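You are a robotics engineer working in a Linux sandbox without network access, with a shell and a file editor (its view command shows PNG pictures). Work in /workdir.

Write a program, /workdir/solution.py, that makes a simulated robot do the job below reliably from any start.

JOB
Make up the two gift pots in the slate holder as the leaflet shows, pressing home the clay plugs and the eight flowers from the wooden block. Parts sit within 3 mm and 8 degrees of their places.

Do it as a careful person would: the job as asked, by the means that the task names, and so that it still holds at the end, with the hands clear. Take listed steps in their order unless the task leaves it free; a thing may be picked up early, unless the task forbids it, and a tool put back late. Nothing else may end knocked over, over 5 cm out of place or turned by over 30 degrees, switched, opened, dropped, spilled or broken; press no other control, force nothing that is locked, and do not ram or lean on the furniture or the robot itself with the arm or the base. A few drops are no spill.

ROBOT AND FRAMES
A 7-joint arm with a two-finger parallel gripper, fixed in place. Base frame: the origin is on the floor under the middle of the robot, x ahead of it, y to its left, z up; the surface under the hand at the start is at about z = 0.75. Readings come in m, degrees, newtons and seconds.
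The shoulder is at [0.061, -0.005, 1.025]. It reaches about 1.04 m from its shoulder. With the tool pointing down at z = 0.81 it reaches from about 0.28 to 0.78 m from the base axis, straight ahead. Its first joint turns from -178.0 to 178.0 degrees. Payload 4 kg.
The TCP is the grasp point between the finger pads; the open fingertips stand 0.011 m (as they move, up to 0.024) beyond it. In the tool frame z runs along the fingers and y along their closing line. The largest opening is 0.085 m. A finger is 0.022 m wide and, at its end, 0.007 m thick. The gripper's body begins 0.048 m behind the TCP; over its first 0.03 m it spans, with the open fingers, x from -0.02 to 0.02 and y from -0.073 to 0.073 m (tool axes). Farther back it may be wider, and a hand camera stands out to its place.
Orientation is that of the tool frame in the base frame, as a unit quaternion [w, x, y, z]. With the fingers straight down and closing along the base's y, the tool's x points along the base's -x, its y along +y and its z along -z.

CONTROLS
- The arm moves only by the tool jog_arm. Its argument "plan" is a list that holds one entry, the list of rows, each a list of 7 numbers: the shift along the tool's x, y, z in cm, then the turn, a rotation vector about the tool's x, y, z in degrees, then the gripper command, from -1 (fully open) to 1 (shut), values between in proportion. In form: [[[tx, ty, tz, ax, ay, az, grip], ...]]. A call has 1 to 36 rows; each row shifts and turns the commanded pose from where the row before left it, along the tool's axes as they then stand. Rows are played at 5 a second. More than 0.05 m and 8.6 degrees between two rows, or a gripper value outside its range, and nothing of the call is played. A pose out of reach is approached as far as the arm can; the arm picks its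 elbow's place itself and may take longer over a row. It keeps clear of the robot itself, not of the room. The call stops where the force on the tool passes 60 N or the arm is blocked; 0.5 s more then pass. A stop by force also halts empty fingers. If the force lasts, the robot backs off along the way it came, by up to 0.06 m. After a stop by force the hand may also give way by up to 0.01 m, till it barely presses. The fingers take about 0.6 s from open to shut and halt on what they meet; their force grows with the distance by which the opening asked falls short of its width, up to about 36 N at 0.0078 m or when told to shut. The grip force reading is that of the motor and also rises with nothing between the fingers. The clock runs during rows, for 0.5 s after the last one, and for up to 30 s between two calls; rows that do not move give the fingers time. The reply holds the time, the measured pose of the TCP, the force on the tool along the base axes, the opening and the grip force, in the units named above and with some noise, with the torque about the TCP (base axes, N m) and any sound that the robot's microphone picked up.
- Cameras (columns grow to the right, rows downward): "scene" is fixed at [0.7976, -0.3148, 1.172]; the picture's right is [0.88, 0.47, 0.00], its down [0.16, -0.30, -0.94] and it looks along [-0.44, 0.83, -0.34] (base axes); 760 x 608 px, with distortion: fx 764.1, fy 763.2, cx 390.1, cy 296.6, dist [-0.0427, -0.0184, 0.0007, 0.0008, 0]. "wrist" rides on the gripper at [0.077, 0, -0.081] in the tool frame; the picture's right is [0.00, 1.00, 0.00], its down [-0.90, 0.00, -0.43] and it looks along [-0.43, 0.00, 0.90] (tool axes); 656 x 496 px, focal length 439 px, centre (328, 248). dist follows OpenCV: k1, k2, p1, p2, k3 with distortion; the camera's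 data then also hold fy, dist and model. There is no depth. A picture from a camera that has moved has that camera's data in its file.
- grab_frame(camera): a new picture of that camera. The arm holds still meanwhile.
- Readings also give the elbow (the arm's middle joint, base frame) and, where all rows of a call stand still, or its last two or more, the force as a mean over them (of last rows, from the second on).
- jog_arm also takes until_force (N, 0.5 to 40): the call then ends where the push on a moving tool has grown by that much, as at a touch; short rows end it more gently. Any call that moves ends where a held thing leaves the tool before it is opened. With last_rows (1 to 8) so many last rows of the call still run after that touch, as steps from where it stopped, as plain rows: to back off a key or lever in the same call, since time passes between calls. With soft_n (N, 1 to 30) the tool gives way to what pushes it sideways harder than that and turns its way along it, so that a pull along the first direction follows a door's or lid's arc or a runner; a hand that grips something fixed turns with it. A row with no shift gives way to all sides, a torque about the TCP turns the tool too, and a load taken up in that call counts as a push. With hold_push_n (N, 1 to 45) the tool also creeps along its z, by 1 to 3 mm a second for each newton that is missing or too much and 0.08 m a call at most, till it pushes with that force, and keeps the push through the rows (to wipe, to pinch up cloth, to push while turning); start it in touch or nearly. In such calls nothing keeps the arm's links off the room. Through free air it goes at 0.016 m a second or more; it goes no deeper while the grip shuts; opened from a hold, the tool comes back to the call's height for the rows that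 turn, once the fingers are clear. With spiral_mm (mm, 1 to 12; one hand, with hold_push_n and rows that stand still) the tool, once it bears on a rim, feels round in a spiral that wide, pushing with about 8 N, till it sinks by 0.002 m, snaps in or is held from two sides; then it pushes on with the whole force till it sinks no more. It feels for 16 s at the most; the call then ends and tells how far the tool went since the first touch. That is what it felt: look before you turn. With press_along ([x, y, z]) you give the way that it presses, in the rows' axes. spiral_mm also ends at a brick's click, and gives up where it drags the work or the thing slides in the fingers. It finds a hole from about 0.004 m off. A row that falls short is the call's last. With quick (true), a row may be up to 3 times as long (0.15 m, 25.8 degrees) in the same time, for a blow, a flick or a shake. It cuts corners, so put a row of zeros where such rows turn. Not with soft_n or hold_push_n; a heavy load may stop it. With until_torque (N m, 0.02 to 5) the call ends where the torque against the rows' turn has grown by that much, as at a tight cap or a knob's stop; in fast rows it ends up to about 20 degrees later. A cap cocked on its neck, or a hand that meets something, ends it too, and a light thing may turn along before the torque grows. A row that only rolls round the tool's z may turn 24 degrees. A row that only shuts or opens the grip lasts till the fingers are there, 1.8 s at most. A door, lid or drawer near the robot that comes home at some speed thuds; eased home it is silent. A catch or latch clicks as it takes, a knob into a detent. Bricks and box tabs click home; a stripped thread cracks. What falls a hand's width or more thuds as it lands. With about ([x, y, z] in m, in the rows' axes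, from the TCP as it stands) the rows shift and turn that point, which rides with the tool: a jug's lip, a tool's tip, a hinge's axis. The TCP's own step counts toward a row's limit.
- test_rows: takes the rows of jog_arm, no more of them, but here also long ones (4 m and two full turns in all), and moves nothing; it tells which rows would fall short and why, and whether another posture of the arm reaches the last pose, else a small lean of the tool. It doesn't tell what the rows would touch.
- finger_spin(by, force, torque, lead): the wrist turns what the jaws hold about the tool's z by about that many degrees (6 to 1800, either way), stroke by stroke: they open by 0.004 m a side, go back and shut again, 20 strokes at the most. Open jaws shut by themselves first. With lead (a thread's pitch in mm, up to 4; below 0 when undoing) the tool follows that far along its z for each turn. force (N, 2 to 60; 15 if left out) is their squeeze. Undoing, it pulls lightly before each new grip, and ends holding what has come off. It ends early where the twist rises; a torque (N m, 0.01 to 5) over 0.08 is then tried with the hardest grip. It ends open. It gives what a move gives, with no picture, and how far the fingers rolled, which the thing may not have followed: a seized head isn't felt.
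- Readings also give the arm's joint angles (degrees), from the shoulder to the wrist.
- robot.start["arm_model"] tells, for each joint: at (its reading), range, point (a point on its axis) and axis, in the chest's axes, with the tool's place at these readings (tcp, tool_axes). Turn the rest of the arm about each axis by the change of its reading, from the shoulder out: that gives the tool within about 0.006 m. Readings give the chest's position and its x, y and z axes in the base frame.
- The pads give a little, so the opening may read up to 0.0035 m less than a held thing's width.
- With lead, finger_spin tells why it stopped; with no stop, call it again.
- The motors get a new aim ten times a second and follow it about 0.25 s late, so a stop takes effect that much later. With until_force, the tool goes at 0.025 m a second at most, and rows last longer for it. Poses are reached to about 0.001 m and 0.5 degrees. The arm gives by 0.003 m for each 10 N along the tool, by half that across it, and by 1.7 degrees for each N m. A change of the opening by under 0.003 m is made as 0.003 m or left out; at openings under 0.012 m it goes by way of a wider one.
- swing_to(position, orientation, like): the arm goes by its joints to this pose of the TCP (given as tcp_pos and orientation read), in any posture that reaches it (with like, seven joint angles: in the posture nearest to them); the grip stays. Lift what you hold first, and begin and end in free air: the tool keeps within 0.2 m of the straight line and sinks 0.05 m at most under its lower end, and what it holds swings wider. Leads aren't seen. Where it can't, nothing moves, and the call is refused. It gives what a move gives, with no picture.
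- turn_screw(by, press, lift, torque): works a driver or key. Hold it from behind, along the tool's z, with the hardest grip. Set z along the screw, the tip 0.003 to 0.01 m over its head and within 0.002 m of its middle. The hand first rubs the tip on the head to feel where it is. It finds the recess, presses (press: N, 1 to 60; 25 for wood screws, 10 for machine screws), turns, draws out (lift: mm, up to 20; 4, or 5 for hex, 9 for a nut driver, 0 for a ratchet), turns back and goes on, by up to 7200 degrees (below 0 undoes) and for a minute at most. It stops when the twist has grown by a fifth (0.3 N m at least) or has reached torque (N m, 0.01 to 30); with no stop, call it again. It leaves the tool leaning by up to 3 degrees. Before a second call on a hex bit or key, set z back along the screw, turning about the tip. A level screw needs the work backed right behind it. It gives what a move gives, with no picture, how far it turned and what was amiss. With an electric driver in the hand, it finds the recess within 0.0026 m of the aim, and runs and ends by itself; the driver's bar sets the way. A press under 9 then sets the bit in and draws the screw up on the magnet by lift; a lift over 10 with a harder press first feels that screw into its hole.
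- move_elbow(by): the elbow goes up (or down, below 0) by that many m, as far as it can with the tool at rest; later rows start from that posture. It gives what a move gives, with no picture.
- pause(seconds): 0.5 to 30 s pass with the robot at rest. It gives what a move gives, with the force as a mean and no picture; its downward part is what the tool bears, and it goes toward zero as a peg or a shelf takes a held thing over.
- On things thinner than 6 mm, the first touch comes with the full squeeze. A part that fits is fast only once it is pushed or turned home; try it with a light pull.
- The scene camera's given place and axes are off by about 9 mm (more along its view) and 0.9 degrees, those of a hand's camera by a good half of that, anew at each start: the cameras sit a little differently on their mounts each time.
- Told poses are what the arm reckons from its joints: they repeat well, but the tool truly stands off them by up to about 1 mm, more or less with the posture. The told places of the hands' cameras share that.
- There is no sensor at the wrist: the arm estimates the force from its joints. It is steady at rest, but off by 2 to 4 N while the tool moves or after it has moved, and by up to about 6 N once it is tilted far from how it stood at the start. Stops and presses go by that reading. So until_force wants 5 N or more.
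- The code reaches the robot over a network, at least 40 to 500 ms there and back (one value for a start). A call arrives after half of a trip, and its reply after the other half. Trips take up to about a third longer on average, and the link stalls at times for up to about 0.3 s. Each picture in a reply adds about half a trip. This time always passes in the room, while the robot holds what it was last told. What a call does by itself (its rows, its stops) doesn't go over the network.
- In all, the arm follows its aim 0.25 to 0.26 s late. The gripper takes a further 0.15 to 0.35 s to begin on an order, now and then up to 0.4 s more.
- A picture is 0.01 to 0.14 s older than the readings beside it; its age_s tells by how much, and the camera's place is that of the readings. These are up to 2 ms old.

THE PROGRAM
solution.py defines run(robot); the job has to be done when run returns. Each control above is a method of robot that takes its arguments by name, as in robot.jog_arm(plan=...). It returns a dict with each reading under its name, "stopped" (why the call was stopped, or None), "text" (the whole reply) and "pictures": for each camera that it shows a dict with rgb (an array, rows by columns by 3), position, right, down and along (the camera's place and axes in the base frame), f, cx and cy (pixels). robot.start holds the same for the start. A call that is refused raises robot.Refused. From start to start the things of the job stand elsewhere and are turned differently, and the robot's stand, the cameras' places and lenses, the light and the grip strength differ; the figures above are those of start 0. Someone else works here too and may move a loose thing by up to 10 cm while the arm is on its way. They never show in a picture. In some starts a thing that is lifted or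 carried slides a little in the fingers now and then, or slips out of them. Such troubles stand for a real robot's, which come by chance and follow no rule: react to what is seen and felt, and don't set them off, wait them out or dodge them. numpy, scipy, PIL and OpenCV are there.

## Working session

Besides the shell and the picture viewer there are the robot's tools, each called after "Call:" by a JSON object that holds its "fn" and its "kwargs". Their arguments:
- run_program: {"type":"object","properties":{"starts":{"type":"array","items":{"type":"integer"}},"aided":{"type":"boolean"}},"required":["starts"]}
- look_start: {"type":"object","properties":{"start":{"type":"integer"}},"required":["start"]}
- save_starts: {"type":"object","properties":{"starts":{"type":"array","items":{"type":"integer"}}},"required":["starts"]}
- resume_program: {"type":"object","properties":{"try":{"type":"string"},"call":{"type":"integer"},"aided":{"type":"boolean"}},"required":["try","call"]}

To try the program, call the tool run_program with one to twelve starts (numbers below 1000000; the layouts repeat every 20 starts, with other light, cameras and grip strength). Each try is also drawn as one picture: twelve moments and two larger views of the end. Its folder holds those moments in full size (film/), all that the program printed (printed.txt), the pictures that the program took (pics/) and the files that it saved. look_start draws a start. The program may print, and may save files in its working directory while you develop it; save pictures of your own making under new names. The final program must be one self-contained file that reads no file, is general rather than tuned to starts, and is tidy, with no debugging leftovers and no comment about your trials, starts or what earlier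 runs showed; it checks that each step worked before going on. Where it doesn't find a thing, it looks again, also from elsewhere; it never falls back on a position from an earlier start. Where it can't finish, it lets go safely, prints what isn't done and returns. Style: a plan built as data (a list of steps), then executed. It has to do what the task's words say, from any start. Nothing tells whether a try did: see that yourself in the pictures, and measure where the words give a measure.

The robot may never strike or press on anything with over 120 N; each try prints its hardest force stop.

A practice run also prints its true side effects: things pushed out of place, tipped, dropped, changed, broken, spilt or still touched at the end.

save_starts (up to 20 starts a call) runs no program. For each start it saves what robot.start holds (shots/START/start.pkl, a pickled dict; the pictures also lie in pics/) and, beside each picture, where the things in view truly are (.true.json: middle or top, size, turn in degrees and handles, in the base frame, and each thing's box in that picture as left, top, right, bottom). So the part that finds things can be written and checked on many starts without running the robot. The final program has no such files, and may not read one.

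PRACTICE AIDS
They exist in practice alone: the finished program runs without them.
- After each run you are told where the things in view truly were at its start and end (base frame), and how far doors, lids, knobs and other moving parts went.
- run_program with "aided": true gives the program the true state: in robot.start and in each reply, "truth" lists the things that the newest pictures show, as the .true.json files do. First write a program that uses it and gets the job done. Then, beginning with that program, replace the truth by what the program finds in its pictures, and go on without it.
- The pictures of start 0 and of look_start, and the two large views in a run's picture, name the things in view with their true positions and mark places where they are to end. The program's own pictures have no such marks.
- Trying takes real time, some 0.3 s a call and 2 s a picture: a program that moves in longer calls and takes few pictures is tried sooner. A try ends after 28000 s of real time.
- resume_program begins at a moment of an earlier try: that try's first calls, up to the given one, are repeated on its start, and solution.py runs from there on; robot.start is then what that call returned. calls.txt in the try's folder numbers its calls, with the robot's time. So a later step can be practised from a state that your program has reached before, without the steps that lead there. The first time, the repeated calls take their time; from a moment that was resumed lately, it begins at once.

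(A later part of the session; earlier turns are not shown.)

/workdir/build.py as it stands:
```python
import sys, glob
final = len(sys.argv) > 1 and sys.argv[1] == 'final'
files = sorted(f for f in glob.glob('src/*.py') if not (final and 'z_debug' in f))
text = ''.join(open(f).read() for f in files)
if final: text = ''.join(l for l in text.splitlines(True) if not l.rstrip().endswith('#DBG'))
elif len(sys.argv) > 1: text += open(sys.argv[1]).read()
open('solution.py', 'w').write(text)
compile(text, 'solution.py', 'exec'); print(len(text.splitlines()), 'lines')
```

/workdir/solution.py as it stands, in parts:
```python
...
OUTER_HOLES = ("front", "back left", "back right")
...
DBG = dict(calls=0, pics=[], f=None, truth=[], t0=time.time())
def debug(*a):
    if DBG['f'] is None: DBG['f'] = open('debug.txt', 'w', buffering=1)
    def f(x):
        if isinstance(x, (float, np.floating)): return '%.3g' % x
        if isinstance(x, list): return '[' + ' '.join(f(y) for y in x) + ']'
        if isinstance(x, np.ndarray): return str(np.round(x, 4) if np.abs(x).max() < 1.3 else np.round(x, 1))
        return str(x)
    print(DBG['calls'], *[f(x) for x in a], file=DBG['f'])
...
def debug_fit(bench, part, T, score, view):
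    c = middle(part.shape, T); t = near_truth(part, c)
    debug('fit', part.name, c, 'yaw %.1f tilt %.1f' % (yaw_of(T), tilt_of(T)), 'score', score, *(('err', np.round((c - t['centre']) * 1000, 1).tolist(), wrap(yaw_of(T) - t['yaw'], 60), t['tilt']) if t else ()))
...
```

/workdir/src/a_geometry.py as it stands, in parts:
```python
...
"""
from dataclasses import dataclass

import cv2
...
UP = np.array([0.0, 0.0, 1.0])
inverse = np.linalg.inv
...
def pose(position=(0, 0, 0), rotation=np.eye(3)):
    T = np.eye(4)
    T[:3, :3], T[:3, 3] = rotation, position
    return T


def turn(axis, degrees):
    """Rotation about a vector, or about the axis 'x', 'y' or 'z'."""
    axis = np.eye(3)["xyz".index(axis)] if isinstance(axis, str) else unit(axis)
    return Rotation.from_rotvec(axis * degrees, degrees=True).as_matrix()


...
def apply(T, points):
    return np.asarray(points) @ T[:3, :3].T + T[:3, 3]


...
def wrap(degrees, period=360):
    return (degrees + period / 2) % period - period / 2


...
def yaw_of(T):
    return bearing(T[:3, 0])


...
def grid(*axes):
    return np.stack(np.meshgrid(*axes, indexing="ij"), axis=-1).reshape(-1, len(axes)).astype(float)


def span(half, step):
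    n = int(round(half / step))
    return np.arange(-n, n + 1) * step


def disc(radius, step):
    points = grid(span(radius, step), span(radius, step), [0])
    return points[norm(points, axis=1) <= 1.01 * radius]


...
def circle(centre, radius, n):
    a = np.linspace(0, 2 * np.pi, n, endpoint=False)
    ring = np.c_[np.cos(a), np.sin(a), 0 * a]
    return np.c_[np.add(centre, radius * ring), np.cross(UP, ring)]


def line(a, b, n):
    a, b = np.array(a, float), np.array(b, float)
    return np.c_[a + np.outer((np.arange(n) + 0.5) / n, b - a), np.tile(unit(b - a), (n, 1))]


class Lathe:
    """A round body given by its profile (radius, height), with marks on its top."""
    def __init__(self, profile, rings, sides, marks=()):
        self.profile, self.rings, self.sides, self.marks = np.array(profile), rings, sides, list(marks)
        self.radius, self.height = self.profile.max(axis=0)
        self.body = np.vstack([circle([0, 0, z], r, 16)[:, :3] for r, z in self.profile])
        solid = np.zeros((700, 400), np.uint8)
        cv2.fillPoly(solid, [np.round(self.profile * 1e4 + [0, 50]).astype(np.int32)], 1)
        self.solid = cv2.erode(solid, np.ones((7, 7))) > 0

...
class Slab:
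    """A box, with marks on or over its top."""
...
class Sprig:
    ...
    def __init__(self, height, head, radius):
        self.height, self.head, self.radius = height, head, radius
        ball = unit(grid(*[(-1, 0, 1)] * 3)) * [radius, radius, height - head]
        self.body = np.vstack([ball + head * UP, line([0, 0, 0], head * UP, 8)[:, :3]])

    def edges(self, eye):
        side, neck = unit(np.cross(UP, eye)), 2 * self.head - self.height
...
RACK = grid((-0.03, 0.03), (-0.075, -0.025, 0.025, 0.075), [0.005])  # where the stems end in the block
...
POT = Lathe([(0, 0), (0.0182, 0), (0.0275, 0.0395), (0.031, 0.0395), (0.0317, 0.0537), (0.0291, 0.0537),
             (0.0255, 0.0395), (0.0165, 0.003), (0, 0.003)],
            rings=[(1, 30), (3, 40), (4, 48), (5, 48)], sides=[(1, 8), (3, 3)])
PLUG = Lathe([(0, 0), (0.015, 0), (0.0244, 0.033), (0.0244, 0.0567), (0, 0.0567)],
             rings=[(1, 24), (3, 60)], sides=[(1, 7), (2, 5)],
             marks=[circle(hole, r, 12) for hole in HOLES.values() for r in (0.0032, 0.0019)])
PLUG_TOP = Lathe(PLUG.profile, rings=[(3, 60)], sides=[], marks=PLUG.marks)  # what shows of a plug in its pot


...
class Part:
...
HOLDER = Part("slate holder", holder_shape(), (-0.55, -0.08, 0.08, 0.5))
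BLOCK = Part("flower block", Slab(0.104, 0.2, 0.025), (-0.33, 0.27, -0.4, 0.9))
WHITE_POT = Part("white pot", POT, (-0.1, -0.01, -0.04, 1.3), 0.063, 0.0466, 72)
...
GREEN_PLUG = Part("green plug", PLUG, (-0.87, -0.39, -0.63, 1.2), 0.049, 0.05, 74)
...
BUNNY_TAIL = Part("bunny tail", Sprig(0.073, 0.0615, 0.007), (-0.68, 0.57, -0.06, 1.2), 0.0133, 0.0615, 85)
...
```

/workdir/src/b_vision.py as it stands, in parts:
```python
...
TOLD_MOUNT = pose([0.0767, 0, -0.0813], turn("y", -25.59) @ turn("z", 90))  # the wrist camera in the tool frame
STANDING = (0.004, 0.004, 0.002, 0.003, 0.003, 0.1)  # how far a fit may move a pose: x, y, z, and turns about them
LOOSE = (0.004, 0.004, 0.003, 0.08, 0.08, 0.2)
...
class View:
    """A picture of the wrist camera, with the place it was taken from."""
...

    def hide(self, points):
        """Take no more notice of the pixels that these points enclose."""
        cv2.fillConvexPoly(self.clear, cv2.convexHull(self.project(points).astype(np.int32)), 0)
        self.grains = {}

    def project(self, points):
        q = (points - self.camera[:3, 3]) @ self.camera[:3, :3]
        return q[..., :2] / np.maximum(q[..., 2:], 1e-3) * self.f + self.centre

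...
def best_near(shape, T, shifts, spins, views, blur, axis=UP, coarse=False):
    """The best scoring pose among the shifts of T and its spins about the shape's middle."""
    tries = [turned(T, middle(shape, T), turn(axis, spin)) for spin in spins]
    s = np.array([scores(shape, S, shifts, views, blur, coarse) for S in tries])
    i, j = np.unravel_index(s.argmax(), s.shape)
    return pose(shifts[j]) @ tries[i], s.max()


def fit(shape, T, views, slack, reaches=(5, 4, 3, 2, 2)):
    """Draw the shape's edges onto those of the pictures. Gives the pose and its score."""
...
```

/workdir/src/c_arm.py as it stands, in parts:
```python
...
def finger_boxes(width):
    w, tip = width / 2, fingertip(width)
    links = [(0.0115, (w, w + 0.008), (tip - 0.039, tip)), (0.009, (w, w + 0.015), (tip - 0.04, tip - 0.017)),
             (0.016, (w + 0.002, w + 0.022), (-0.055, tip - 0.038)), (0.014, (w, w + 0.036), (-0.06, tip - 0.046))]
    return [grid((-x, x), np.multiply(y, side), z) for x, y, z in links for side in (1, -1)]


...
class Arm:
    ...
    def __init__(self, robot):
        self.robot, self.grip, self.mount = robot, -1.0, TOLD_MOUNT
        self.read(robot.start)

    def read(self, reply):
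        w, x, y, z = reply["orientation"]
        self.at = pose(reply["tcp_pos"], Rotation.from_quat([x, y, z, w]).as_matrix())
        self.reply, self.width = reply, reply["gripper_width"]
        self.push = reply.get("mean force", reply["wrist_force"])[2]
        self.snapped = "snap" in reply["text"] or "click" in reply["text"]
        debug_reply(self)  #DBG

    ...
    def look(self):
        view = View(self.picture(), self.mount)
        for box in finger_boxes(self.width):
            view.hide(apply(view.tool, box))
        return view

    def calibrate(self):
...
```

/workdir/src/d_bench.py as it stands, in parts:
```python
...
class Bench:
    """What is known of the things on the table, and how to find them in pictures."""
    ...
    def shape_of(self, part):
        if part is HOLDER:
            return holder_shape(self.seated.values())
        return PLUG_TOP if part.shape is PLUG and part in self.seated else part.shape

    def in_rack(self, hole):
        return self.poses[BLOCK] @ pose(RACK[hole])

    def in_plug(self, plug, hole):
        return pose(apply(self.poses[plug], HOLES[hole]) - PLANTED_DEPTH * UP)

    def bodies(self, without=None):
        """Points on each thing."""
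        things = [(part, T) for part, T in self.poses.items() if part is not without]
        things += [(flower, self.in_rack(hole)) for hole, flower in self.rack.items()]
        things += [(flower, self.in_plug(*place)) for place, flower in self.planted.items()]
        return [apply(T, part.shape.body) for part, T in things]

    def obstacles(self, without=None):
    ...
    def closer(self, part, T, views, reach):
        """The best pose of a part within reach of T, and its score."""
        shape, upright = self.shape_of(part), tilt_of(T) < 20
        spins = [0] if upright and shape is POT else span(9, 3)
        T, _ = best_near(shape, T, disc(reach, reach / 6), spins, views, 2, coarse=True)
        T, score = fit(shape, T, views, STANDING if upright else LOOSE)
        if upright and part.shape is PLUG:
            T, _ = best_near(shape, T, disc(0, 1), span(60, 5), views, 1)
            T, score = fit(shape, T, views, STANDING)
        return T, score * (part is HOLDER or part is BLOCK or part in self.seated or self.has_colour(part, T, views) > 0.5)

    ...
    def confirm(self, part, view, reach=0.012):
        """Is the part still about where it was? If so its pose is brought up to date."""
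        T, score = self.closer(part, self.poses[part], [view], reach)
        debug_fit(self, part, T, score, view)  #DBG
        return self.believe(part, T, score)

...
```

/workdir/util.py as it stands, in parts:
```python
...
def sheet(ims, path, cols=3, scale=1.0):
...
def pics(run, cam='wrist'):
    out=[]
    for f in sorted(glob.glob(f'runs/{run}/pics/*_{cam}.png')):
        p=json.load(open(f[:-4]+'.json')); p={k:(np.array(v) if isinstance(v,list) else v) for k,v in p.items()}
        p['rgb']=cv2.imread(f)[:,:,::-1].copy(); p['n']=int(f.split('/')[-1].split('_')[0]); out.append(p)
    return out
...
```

```bash
cd /workdir; grep -v "  jog" runs/010_start33/debug.txt | cut -c1-200 | sed -n '231,400p' | grep -v "^[0-9]* \(choose\|tip\)"; grep "  jog" runs/010_start33/debug.txt | awk '($1>=126 && $1<=133) || ($1>=179 && $1<=182) || ($1>=193&&$1<=196) || ($1>=204 && $1<=210) || ($1>=230 && $1<=238)' | cut -c1-200
```

```text
253 fit brown plug [0.3969 0.0017 0.8027] yaw 43.7 tilt 0.0 score 0.762 err [0.9 -0.3 0.7] -0.331 0
253 aim [-1.2  0.8 -4. ]
255 hold statice sprig [-1.8 -0.2 74.8] change [0 -0 0] 0.011 truth in hand [-1 0.3 39.7] mine [-0.8 -0.1 40.8] tilt 0
255 fit brown plug [0.3967 0.0016 0.8026] yaw 43.9 tilt 0.0 score 0.745 err [0.7 -0.4 0.6] -0.135 0
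255 aim [-0.1 -0.  -4.6]
260 depth 15.7
264 head 1
264 ===== statice into the brown plug, back right
267 fit flower block [ 0.4758 -0.1479  0.77  ] yaw 89.6 tilt 0.1 score 0.872 err [0.8 0.1 -1] -0.385 0
274 hold statice sprig [-3.4 -0.4 76.1] change [-4.1 -0.6 -0.1] 3.93 truth in hand [-0.5 0.6 40.2] mine [-1.2 -0.2 42.1] tilt 1
276 hold statice sprig [-0.6 -0.1 76.2] change [2.8 0.2 0.1] 2.69 truth in hand [-0.2 0.1 40.5] mine [-0 -0.1 42.2] tilt 2
276 fit brown plug [0.3967 0.0022 0.8031] yaw 43.4 tilt 0.0 score 0.778 err [0.7 0.2 1.1] -0.613 0
278 hold statice sprig [-0.5 -0.1 76.2] change [0 -0 0] 0.0201 truth in hand [-0.4 0.4 40.2] mine [-0 -0.1 42.2] tilt 1
278 fit brown plug [0.3965 0.0023 0.803 ] yaw 43.7 tilt 0.0 score 0.827 err [0.5 0.3 1] -0.327 0
278 aim [-1.3 -0.3 -4.7]
280 hold statice sprig [-0.6 -0.1 76.2] change [-0 -0 -0] 0.0135 truth in hand [-0.2 0.3 40.7] mine [-0 -0.1 42.2] tilt 0
280 fit brown plug [0.3966 0.0021 0.8033] yaw 43.7 tilt 0.0 score 0.849 err [0.6 0.1 1.3] -0.343 0
280 aim [-0.2 -0.  -5. ]
286 depth 16
290 head 1
290 ===== cotton boll into the green plug, middle
293 fit flower block [ 0.4755 -0.1474  0.7694] yaw 89.6 tilt 0.1 score 0.812 err [0.5 -0.4 -1.6] -0.439 0
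300 hold cotton boll [-1.3 0.7 106] change [-1.4 0.4 -0] 0.937 truth in hand [-2.1 0.6 52.8] mine [-0.6 0.3 55.1] tilt 2
302 hold cotton boll [0.8 0.3 106] change [2.1 -0.5 0] 1.36 truth in hand [-1.9 0.5 53.4] mine [0.4 0.1 55.1] tilt 2
302 fit green plug [0.3774 0.0977 0.8012] yaw -4.5 tilt 0.1 score 0.318 err [8.4 -5.3 -0.8] 9.52 0
304 hold cotton boll [-1.2 0.3 106] change [-2.1 0 -0] 1.31 truth in hand [-1.2 0.4 52.9] mine [-0.5 0.1 55.1] tilt 26
304 find slate holder [0.767 0.356 0.347]
306 hold cotton boll [0.3 0.3 106] change [1.6 -0 0] 0.989 truth in hand [-1.8 0.5 53.4] mine [0.1 0.1 55.1] tilt 2
306 fit green plug [0.3743 0.1104 0.8026] yaw 4.7 tilt 0.0 score 0.34 err [5.3 7.4 0.6] 18.7 0
308 hold cotton boll [-1.3 0.3 106] change [-1.6 -0 -0] 1 truth in hand [-1.8 0.3 52.4] mine [-0.6 0.1 55.1] tilt 26
308 find slate holder [0.82 0.385 0.336]
310 hold cotton boll [1.4 0.3 106] change [2.7 0 -0] 1.67 truth in hand [-1.8 0.8 52.7] mine [0.6 0.1 55.1] tilt 2
310 fit green plug [0.3704 0.1028 0.8033] yaw 46.1 tilt 0.0 score 0.564 err [1.4 -0.2 1.3] 0.0536 0
312 hold cotton boll [-0.2 0.3 106] change [-1.6 -0 0] 1 truth in hand [-2 0.4 52.9] mine [-0.1 0.1 55.1] tilt 2
312 fit green plug [0.3696 0.1026 0.8024] yaw 46.2 tilt 0.0 score 0.54 err [0.6 -0.4 0.4] 0.226 0
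312 SETBACK the green plug has moved
313 ===== cotton boll into the green plug, middle
315 hold cotton boll [2.4 0.3 106] change [2.6 -0 -0] 1.67 truth in hand [-2.1 0 52.4] mine [1.1 0.1 55.1] tilt 1
315 fit green plug [0.3703 0.1025 0.804 ] yaw 46.1 tilt 0.0 score 0.545 err [1.3 -0.5 2] 0.139 0
317 hold cotton boll [-1.3 0.3 106] change [-3.7 -0 0] 2.35 truth in hand [-1.5 0.2 52.4] mine [-0.6 0.1 55.1] tilt 26
317 find slate holder [0.77 0.371 0.351]
319 hold cotton boll [2.4 -0.2 106] change [3.7 -0.5 -0] 2.36 truth in hand [-1.2 0.4 52.5] mine [1.1 -0.1 55.1] tilt 2
319 fit green plug [0.3706 0.1029 0.8021] yaw 46.3 tilt 0.0 score 0.545 err [1.6 -0.1 0.1] 0.312 0
321 hold cotton boll [-1.3 0.3 106] change [-3.7 0.5 0] 2.34 truth in hand [-1.6 0.1 53.4] mine [-0.6 0.1 55.1] tilt 26
321 find slate holder [0.785 0.368 0.339]
323 hold cotton boll [1.9 0.3 106] change [3.2 0 -0] 2 truth in hand [-1.6 -0 52.7] mine [0.8 0.1 55.1] tilt 2
323 fit green plug [0.3702 0.1022 0.8036] yaw 46.1 tilt 0.0 score 0.547 err [1.2 -0.8 1.6] 0.117 0
325 hold cotton boll [-1.8 0.3 106] change [-3.7 0 0] 2.33 truth in hand [-1.6 -0.2 52.9] mine [-0.8 0.1 55.1] tilt 26
325 find slate holder [0.805 0.391 0.322]
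325 SETBACK the green plug does not stay in sight
326 ===== cotton boll into the green plug, middle
328 hold cotton boll [0.3 0.3 106] change [2.1 0 0] 1.33 truth in hand [-1.3 0.3 52.6] mine [0.1 0.1 55.1] tilt 2
328 fit green plug [0.37   0.1025 0.8027] yaw 46.2 tilt 0.1 score 0.549 err [1 -0.5 0.7] 0.237 0
330 hold cotton boll [-1.8 0.3 106] change [-2.1 -0 -0] 1.33 truth in hand [-1.3 0.6 52.5] mine [-0.8 0.1 55.1] tilt 26
330 find slate holder [0.772 0.365 0.336]
332 hold cotton boll [1.4 0.3 106] change [3.2 0 0] 1.99 truth in hand [-2.1 0.4 52.6] mine [0.6 0.1 55.1] tilt 2
332 fit green plug [0.3701 0.1027 0.8031] yaw 46.2 tilt 0.0 score 0.567 err [1.1 -0.3 1.1] 0.239 0
334 hold cotton boll [-0.2 0.3 106] change [-1.6 -0 0] 1.01 truth in hand [-1.4 1 53] mine [-0.1 0.1 55.1] tilt 2
334 fit green plug [0.3697 0.1026 0.8025] yaw 46.4 tilt 0.0 score 0.577 err [0.7 -0.4 0.5] 0.383 0
334 aim [ 1.   1.1 -5.1]
336 hold cotton boll [-0.7 0.3 106] change [-0.5 0 -0] 0.319 truth in hand [-1.3 0.3 52.5] mine [-0.3 0.1 55.1] tilt 2
336 fit green plug [0.3702 0.1025 0.803 ] yaw 46.0 tilt 0.0 score 0.528 err [1.2 -0.5 1] 0.00295 0
336 SETBACK the green plug has moved
337 ===== clear the hand
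340 hold cotton boll [-1.3 0.3 106] change [-0.5 -0 -0] 0.334 truth in hand [-2.4 0.6 52.5] mine [-0.6 0.1 55.1] tilt 2
126   jog 182 [381.1  91.  893.8] F [0.9 0.4 -1] w 13.7 J3 -1.3 J7 -62.7
127   jog 183 [381.2  91.1 893.5] F [1.3 -0.6 1.7] w 13.7 J3 -1.3 J7 -62.8
128   jog 184 [381.4  91.1 893.3] F [0.6 -0.9 6.5] w 13.7 J3 -1.3 J7 -62.8
129   jog 185 [381.7  91.  892. ] F [1.6 -0.2 7.4] w 13.7 J3 -1.3 J7 -62.8 heard: snap
130   jog 186 [381.3  90.9 892.2] F [2.1 0.3 0.6] w 29.5 J3 -1.3 J7 -62.8
131   jog 187 [381.3  90.9 892.2] F [2.2 0.3 0.6] w 29.5 J3 -1.3 J7 -62.8
132   jog 189 [381.4  90.9 959.9] F [1.7 0.3 -0.5] w 29.5 J3 -1.4 J7 -62.1
179   jog 243 [372.5 112.2 906.7] F [2.1 -0.5 -1] w 13.7 J3 10.8 J7 -117 stopped in row 3: the force on the tool changed by as much as was aske
180   jog 244 [372.8 112.4 906.6] F [3.6 -0.3 1.5] w 13.7 J3 10.8 J7 -117 stopped in row 3: the force on the tool changed by as much as was aske
181   jog 245 [372.5 112.1 906.6] F [1 -0.6 1.4] w 13.7 J3 10.8 J7 -117 stopped in row 2: the force on the tool changed by as much as was aske
182   jog 246 [372.4 111.5 950.5] F [1.5 -1.6 0.1] w 13.7 J3 11.3 J7 -119
193   jog 261 [366.4 124.2 913.1] F [2.7 -0.4 0] w 13.7 J3 17.2 J7 -117
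194   jog 263 [365.8 124.3 906.5] F [1 0.1 1.2] w 13.7 J3 17.1 J7 -117 stopped in row 4: the force on the tool changed by as much as was aske
195   jog 264 [366.6 124.9 906.7] F [1.3 -2.2 0.7] w 13.7 J3 17.1 J7 -117 stopped in row 2: the force on the tool changed by as much as was aske
196   jog 265 [366.2 124.1 906. ] F [2.2 -1.7 0.1] w 13.2 J3 17.1 J7 -117 stopped in row 3: the force on the tool changed by as much as was aske
204   jog 276 [371.7 116.  893.9] F [2.5 0.5 0.6] w 13.2 J3 -13.1 J7 56.3
205   jog 277 [371.8 116.  893.7] F [1.7 -0.6 1.9] w 13.2 J3 -13.1 J7 56.4
206   jog 278 [372.  116.1 893.5] F [1.5 -0.4 4.1] w 13.2 J3 -13.1 J7 56.4
207   jog 278 [372.2 116.1 892.4] F [3.5 0.1 5] w 13.2 J3 -13.1 J7 56.4 heard: snap
208   jog 280 [371.7 116.  892.6] F [3.3 -1.1 -0.4] w 29.5 J3 -13.1 J7 56.5
209   jog 281 [371.7 116.  892.6] F [3.3 -1.1 -0.3] w 29.5 J3 -13.1 J7 56.5
210   jog 283 [372.1 115.4 960. ] F [2.8 -0.4 -1] w 29.5 J3 -13.7 J7 57.9
230   jog 304 [408.7  -9.4 892.9] F [1.3 0.5 0] w 15.6 J3 12.6 J7 -38.6
231   jog 305 [408.4  -9.3 891.9] F [1.8 -0.6 -0.4] w 15.6 J3 12.6 J7 -38.6
232   jog 306 [408.6  -9.4 891.6] F [1.3 -0.7 3.2] w 15.6 J3 12.5 J7 -38.5
233   jog 307 [409.3  -9.5 891.4] F [0.7 -0.4 5.5] w 15.6 J3 12.5 J7 -38.5
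234   jog 307 [409.5  -9.1 891. ] F [1.2 1 7.1] w 15.1 J3 12.5 J7 -38.5
235   jog 308 [409.7  -9.1 890.1] F [3.6 0.6 7.9] w 15.1 J3 12.5 J7 -38.5 heard: snap
236   jog 310 [409.3  -9.  890.4] F [2.7 0.8 -0.6] w 31.6 J3 12.5 J7 -38.5
237   jog 311 [409.3  -9.  890.3] F [2.8 0.7 -0.7] w 31.6 J3 12.5 J7 -38.5
238   jog 312 [409.1  -8.8 956.1] F [3.3 -0.6 -0.5] w 31.6 J3 13.2 J7 -40.9
```

```bash
cd /workdir; python3 -c "
from util import *
P={p['n']:p for p in pics('010_start33')}
print(sorted(P))
ims=[]
for n in sorted(P):
    if n>=300 or n in (119,176,178,201,225):
        im=P[n]['rgb'][90:400,180:480].copy(); cv2.putText(im,str(n),(5,20),0,0.7,(255,0,0),2); ims.append(im)
sheet(ims[:12],'v/a.png',4,1.3)
"
```

```text
[0, 4, 6, 9, 12, 15, 19, 29, 36, 40, 50, 57, 61, 71, 78, 81, 93, 96, 106, 113, 117, 126, 130, 136, 138, 140, 142, 144, 146, 149, 157, 161, 166, 169, 171, 173, 175, 177, 179, 189, 192, 198, 200, 202, 205, 207, 213, 216, 218, 220, 222, 229, 232, 234, 242, 245, 251, 253, 255, 257, 259, 261, 272, 275, 281, 283, 285, 287, 289, 299, 302, 307, 309, 311, 314, 316, 326, 329, 335, 337, 339, 341, 343, 345, 348, 350, 353, 355, 357, 359, 361, 363, 367, 369, 371, 373, 375, 379, 388]
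```

```bash
cd /workdir; head -30 runs/010_start33/calls.txt | cut -c1-150; cat >> util.py <<'EOF'
def views(run):
    """dict: my call number -> (picture, mount, width, truth)"""
    L=[]
    with open(f'runs/{run}/views.pkl','rb') as f:
        while True:
            try: L.append(pickle.load(f))
            except EOFError: break
    files=sorted(glob.glob(f'runs/{run}/pics/*_wrist.png'), key=lambda f:int(f.split('/')[-1].split('_')[0]))[1:]
    class D(dict):
        def __getitem__(s,k):
            f,l=dict.__getitem__(s,k)
            p=json.load(open(f[:-4]+'.json')); p={k:(np.array(v) if isinstance(v,list) else v) for k,v in p.items()}
            p['rgb']=cv2.imread(f)[:,:,::-1].copy()
            return (p,)+tuple(l[1:])
    if len(files)!=len(L): print('count differs',len(files),len(L))
    return D({l[0]:(f,l) for f,l in zip(files,L)})
def crops(run, ns, path='v/a.png', box=(90,400,180,480), cols=4, scale=1.3):
    V=views(run); ims=[]
    for n in ns:
        im=V[n][0]['rgb'][box[0]:box[1],box[2]:box[3]].copy(); cv2.putText(im,str(n),(5,20),0,0.6,(255,0,0),2); ims.append(im)
    sheet(ims,path,cols,scale)
EOF
python3 -c "
from util import *
crops('010_start33',[115,117,119,174,176,178,223,225,300,302,310,312])
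"
```

```text
1 2.8 s jog_arm
2 9.3 s jog_arm
3 9.4 s grab_frame
4 12.2 s jog_arm
5 12.2 s grab_frame
6 15.1 s jog_arm
7 15.2 s grab_frame
8 32.5 s jog_arm
9 32.5 s grab_frame
10 35.8 s jog_arm
11 36.5 s jog_arm
12 36.6 s grab_frame
13 37.5 s jog_arm
14 42.0 s jog_arm
15 42.1 s grab_frame
16 43.0 s jog_arm
17 43.7 s jog_arm
18 46.9 s jog_arm
19 48.5 s jog_arm
20 49.7 s jog_arm
21 50.6 s jog_arm
22 54.0 s jog_arm
23 54.0 s grab_frame
24 55.0 s jog_arm
25 58.6 s jog_arm
26 59.6 s jog_arm
27 60.7 s jog_arm
28 62.1 s jog_arm
29 62.1 s grab_frame
30 63.4 s jog_arm
```

View /workdir/v/a.png

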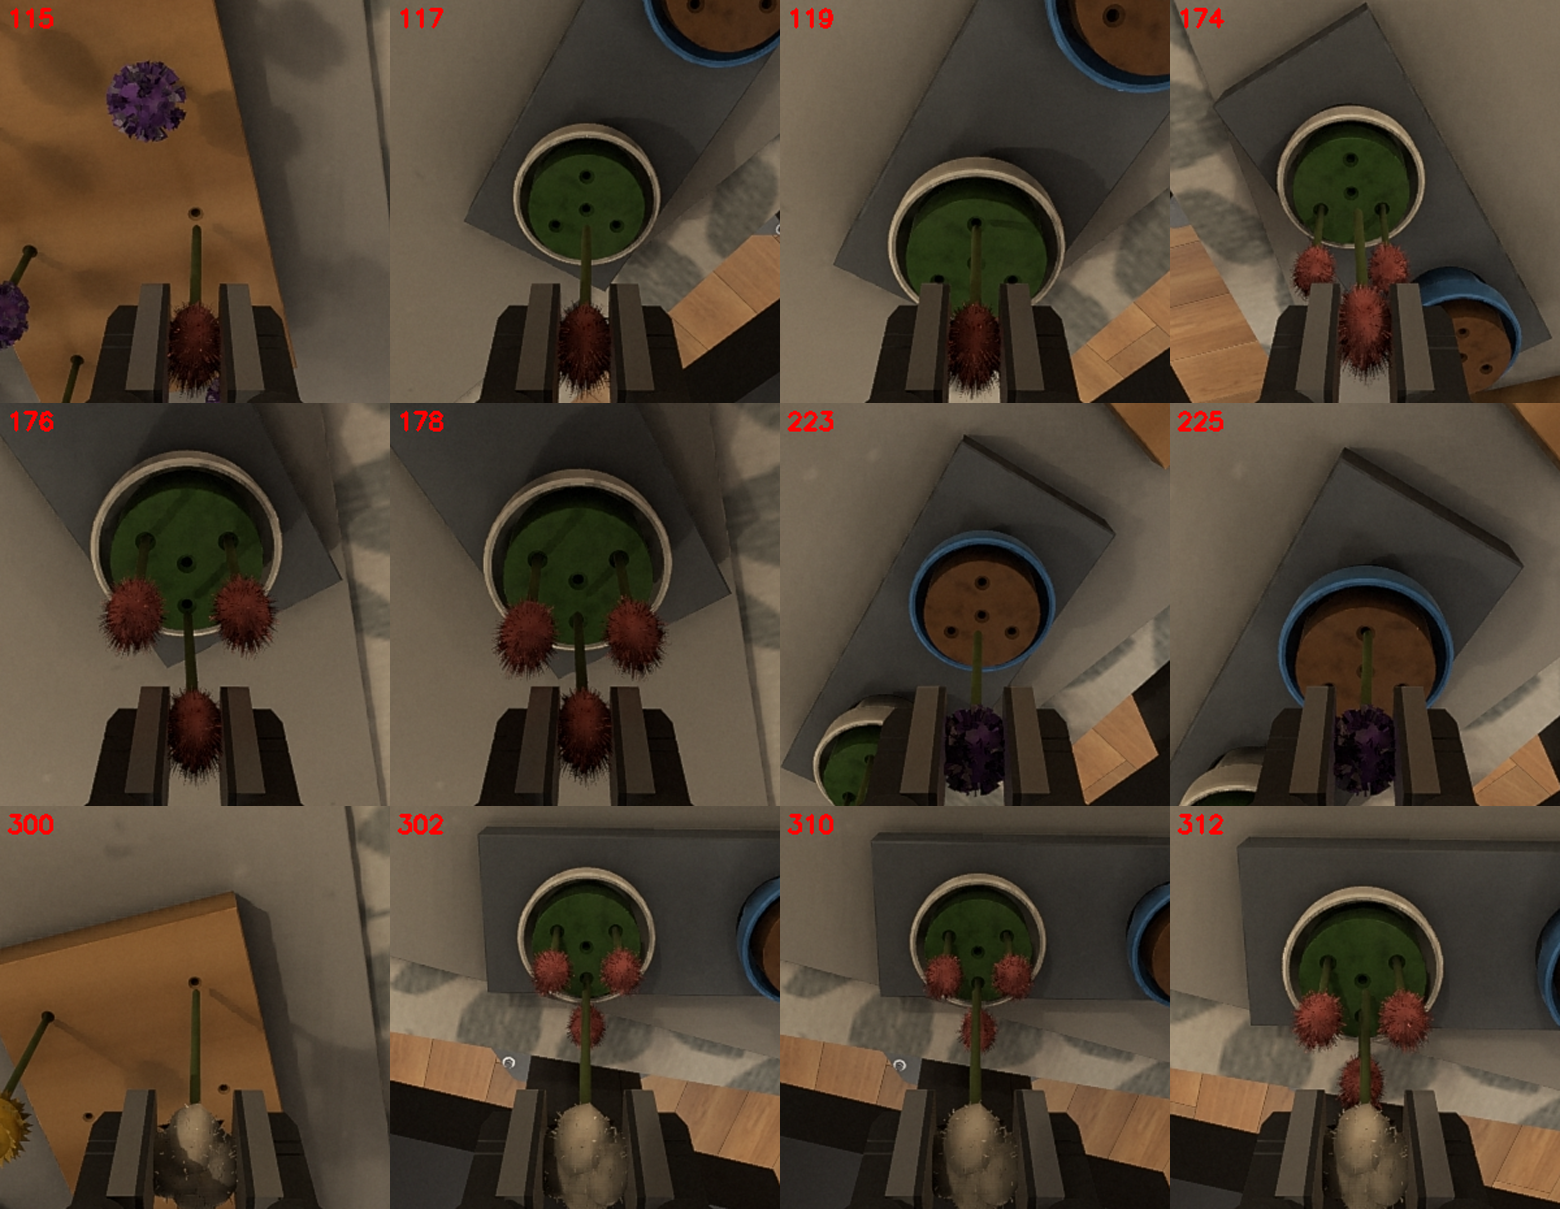

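```bash
cd /workdir; python3 -c "
from util import *
crops('010_start33',[108,165,293,113],box=(0,496,0,656),cols=2,scale=1.1)
"
```

```text
(no output)
```

View /workdir/v/a.png

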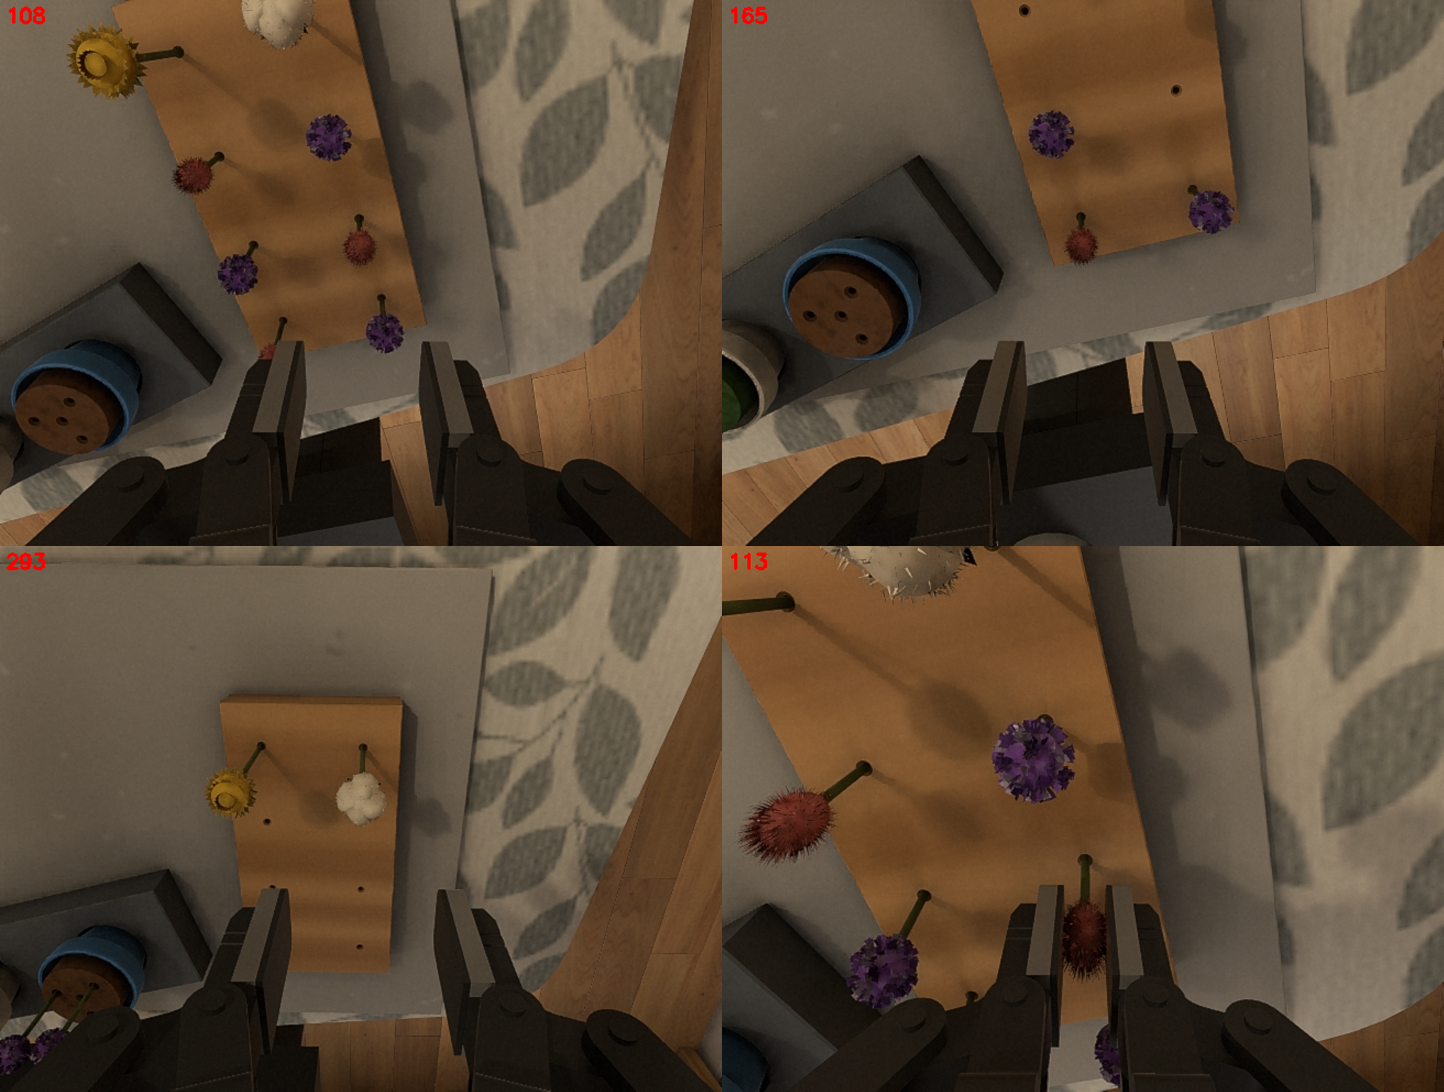

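```bash
cd /workdir; cp -r src old/src2; python3 - <<'EOF'
import re
def sub(path, old, new, count=1):
    s=open(path).read(); assert s.count(old)>=1, (path, old); open(path,'w').write(s.replace(old,new,count))
A='src/a_geometry.py'
sub(A,"""        self.body = np.vstack([circle([0, 0, z], r, 16)[:, :3] for r, z in self.profile])
""","""        self.body = np.vstack([circle([0, 0, z], r, 16)[:, :3] for r, z in self.profile])
        self.hulls = [self.body]
""")
sub(A,"""        self.body = np.vstack([ball + head * UP, line([0, 0, 0], head * UP, 8)[:, :3]])
""","""        self.body = np.vstack([ball + head * UP, line([0, 0, 0], head * UP, 8)[:, :3]])
        self.hulls = [1.35 * ball + head * UP, grid((-0.0022, 0.0022), (-0.0022, 0.0022), (0, head))]
""")
sub(A,"""PLUG_TOP = Lathe(PLUG.profile, rings=[(3, 60)], sides=[], marks=PLUG.marks)  # what shows of a plug in its pot
""","""POTTED = Lathe([(0, 0.034), (0.031, 0.034), (0.0317, 0.0482), (0.0291, 0.0482), (0.0255, 0.035), (0.0244, 0.035),
                (0.0244, 0.0567), (0, 0.0567)],
               rings=[(2, 48), (3, 48), (6, 60)], sides=[], marks=PLUG.marks)  # a plug with the rim of its pot
""")
sub(A,"""BLOCK = Part("flower block", Slab(0.104, 0.2, 0.025), (-0.33, 0.27, -0.4, 0.9))""",
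"""BLOCK = Part("flower block", Slab(0.104, 0.2, 0.025, [circle(p + 0.02 * UP, 0.0026, 10) for p in RACK]),
             (-0.33, 0.27, -0.4, 0.9))""")
sub(A,"from dataclasses import dataclass\n","import copy\nfrom dataclasses import dataclass\n")
B='src/b_vision.py'
sub(B,'''    def hide(self, points):
        """Take no more notice of the pixels that these points enclose."""
        cv2.fillConvexPoly(self.clear, cv2.convexHull(self.project(points).astype(np.int32)), 0)
        self.grains = {}
''','''    def without(self, hulls):
        """The same view, taking no notice of the pixels that each set of points encloses."""
        view = copy.copy(self)
        view.clear, view.grains = self.clear.copy(), {}
        for points in hulls:
            if apply(inverse(self.camera), points)[:, 2].min() > 0.005:
                cv2.fillConvexPoly(view.clear, cv2.convexHull(self.project(points).astype(np.int32)), 0)
        return view
''')
C='src/c_arm.py'
sub(C,'''        for box in finger_boxes(self.width):
            view.hide(apply(view.tool, box))
        return view
''','''        return view.without([apply(view.tool, box) for box in finger_boxes(self.width)])
''')
sub(C,'''        self.robot, self.grip, self.mount = robot, -1.0, TOLD_MOUNT
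''','''        self.robot, self.grip, self.mount, self.snaps = robot, -1.0, TOLD_MOUNT, 0
''')
sub(C,'''        self.snapped = "snap" in reply["text"] or "click" in reply["text"]
''','''        self.snaps += "snap" in reply["text"] or "click" in reply["text"]
''')
D='src/d_bench.py'
sub(D,"PLUG_TOP if","POTTED if")
sub(D,'''    def bodies(self, without=None):
        """Points on each thing."""
        things = [(part, T) for part, T in self.poses.items() if part is not without]
        things += [(flower, self.in_rack(hole)) for hole, flower in self.rack.items()]
        things += [(flower, self.in_plug(*place)) for place, flower in self.planted.items()]
        return [apply(T, part.shape.body) for part, T in things]
''','''    def standing_flowers(self):
        return ([(flower, self.in_rack(hole)) for hole, flower in self.rack.items()] +
                [(flower, self.in_plug(*place)) for place, flower in self.planted.items()])

    def bodies(self, without=None):
        """Points on each thing."""
        things = [(part, T) for part, T in self.poses.items() if part is not without]
        return [apply(T, part.shape.body) for part, T in things + self.standing_flowers()]
''')
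sub(D,'''        T, score = self.closer(part, self.poses[part], [view], reach)
        debug_fit(self, part, T, score, view)  #DBG
''','''        view = view.without([apply(T, hull) for flower, T in self.standing_flowers() for hull in flower.shape.hulls])
        T, score = self.closer(part, self.poses[part], [view], 0)
        moved, better = self.closer(part, self.poses[part], [view], reach)
        debug("  direct", score, "searched", better)  #DBG
        if better > score + 0.04:
            T, score = moved, better
        debug_fit(self, part, T, score, view)  #DBG
''')
sub(D,'''        spins = [0] if upright and shape is POT else span(9, 3)
        T, _ = best_near(shape, T, disc(reach, reach / 6), spins, views, 2, coarse=True)
        T, score = fit(shape, T, views, STANDING if upright else LOOSE)
        if upright and part.shape is PLUG:
''','''        if reach:
            spins = [0] if upright and isinstance(shape, Lathe) else span(9, 3)
            T, _ = best_near(shape, T, disc(reach, reach / 6), spins, views, 2, coarse=True)
        T, score = fit(shape, T, views, STANDING if upright else LOOSE)
        if reach and upright and part.shape is PLUG:
''')
EOF
cat > t_conf.py <<'EOF'
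import sys; sys.argv=['x']; exec(open('build.py').read())
from solution import *
import solution as S
from util import *
S.debug=lambda *a: None
V=views('010_start33')
def mk(n):
    p,m,w,t=V[n]; v=View(p,m); return v.without([apply(v.tool,b) for b in finger_boxes(w)]),t
b=Bench()
for r in (0.0022,0.0026,0.003):
  BLOCK.shape.marks=[circle(p + 0.02 * UP, r, 10) for p in RACK]
  for n in (9,108,136,165,214,293):
    v,t=mk(n); T=pose([0.4757,-0.148,0.757],turn('z',89.7))
    out=[b.closer(BLOCK,T,[v],k) for k in (0,0.012)]
    print(r,n,[(np.round(o[0][:3,3]*1000,1),round(o[1],2)) for o in out])
b.seated={GREEN_PLUG:'left'}
for n,k in ((76,0),(117,0),(119,0),(145,1),(147,1),(174,2),(176,2),(302,3),(306,3),(310,3),(312,3),(336,3)):
    v,t=mk(n); b.poses[GREEN_PLUG]=pose([0.3703,0.1018,0.7736],turn('z',-75)); b.planted={(GREEN_PLUG,h):BUNNY_TAIL for h in OUTER_HOLES[:k]}
    v=v.without([apply(T, hull) for flower, T in b.standing_flowers() for hull in flower.shape.hulls])
    out=[b.closer(GREEN_PLUG,b.poses[GREEN_PLUG],[v],k) for k in (0,0.012)]
    print(n,[(np.round(o[0][:3,3]*1000,1),round(wrap(yaw_of(o[0]),120),1),round(o[1],2)) for o in out])
EOF
python3 t_conf.py
```

```text
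1211 lines
0.0022 9 [(array([ 476.7, -148.1,  757.2]), np.float64(0.78)), (array([ 476.7, -148.1,  757.3]), np.float64(0.78))]
0.0022 108 [(array([ 475.8, -147.8,  757.7]), np.float64(0.64)), (array([ 475.8, -147.8,  757.7]), np.float64(0.64))]
0.0022 136 [(array([ 475.6, -148.3,  757.5]), np.float64(0.75)), (array([ 475.6, -148.3,  757.5]), np.float64(0.75))]
0.0022 165 [(array([ 475.7, -148. ,  757.6]), np.float64(0.75)), (array([ 475.7, -148. ,  757.6]), np.float64(0.75))]
0.0022 214 [(array([ 475.7, -147.9,  757.4]), np.float64(0.78)), (array([ 475.7, -147.9,  757.4]), np.float64(0.78))]
0.0022 293 [(array([ 475.5, -147.4,  756.8]), np.float64(0.79)), (array([ 475.5, -147.4,  756.8]), np.float64(0.79))]
0.0026 9 [(array([ 476.7, -148.1,  757.2]), np.float64(0.77)), (array([ 476.7, -148.1,  757.2]), np.float64(0.77))]
0.0026 108 [(array([ 475.8, -147.8,  757.7]), np.float64(0.63)), (array([ 475.8, -147.8,  757.7]), np.float64(0.63))]
0.0026 136 [(array([ 475.6, -148.3,  757.4]), np.float64(0.74)), (array([ 475.6, -148.3,  757.4]), np.float64(0.74))]
0.0026 165 [(array([ 475.5, -148.1,  757.5]), np.float64(0.74)), (array([ 475.5, -148.1,  757.5]), np.float64(0.74))]
0.0026 214 [(array([ 475.7, -147.9,  757.2]), np.float64(0.78)), (array([ 475.7, -147.9,  757.2]), np.float64(0.78))]
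0.0026 293 [(array([ 475.5, -147.4,  756.8]), np.float64(0.79)), (array([ 475.5, -147.4,  756.8]), np.float64(0.79))]
0.003 9 [(array([ 476.6, -148.1,  757.2]), np.float64(0.75)), (array([ 476.7, -148.1,  757.2]), np.float64(0.75))]
0.003 108 [(array([ 475.8, -147.8,  757.4]), np.float64(0.6)), (array([ 475.8, -147.8,  757.4]), np.float64(0.6))]
0.003 136 [(array([ 475.6, -148.3,  757.3]), np.float64(0.72)), (array([ 475.6, -148.3,  757.3]), np.float64(0.72))]
0.003 165 [(array([ 475.6, -148.1,  757.3]), np.float64(0.71)), (array([ 475.6, -148.1,  757.3]), np.float64(0.71))]
0.003 214 [(array([ 475.8, -147.9,  757. ]), np.float64(0.75)), (array([ 475.8, -147.9,  757. ]), np.float64(0.75))]
0.003 293 [(array([ 475.5, -147.4,  756.7]), np.float64(0.78)), (array([ 475.5, -147.4,  756.7]), np.float64(0.78))]
76 [(array([370.1, 101.7, 773.4]), np.float64(44.8), np.float64(0.87)), (array([370.1, 101.7, 773.4]), np.float64(44.8), np.float64(0.87))]
117 [(array([370.5, 101.5, 773.5]), np.float64(45.0), np.float64(0.9)), (array([370.5, 101.5, 773.5]), np.float64(45.0), np.float64(0.9))]
119 [(array([370. , 101.5, 773.4]), np.float64(45.1), np.float64(0.78)), (array([370. , 101.5, 773.4]), np.float64(51.0), np.float64(0.75))]
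145 [(array([370.2, 101.6, 774.2]), np.float64(44.2), np.float64(0.8)), (array([370.3, 101.6, 774.4]), np.float64(44.2), np.float64(0.81))]
147 [(array([370. , 101.8, 774. ]), np.float64(44.4), np.float64(0.77)), (array([370. , 101.8, 774.1]), np.float64(44.4), np.float64(0.77))]
174 [(array([370. , 102.2, 773.8]), np.float64(44.7), np.float64(0.86)), (array([370. , 102.2, 773.8]), np.float64(44.6), np.float64(0.86))]
176 [(array([369.6, 101. , 773.7]), np.float64(45.2), np.float64(0.8)), (array([369.6, 101. , 773.7]), np.float64(45.3), np.float64(0.8))]
302 [(array([369.9, 102.7, 774.1]), np.float64(46.3), np.float64(0.89)), (array([370. , 102.7, 774.2]), np.float64(46.5), np.float64(0.89))]
306 [(array([369.9, 102.6, 774.1]), np.float64(46.0), np.float64(0.89)), (array([369.9, 102.6, 774.3]), np.float64(46.2), np.float64(0.89))]
310 [(array([370.2, 102.7, 774. ]), np.float64(46.0), np.float64(0.89)), (array([370.2, 102.7, 774.3]), np.float64(46.2), np.float64(0.89))]
312 [(array([369.4, 102.5, 773.8]), np.float64(46.1), np.float64(0.9)), (array([369.4, 102.5, 773.9]), np.float64(46.2), np.float64(0.9))]
336 [(array([369.9, 102.4, 773.7]), np.float64(45.9), np.float64(0.88)), (array([369.9, 102.5, 773.8]), np.float64(46.0), np.float64(0.88))]
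```

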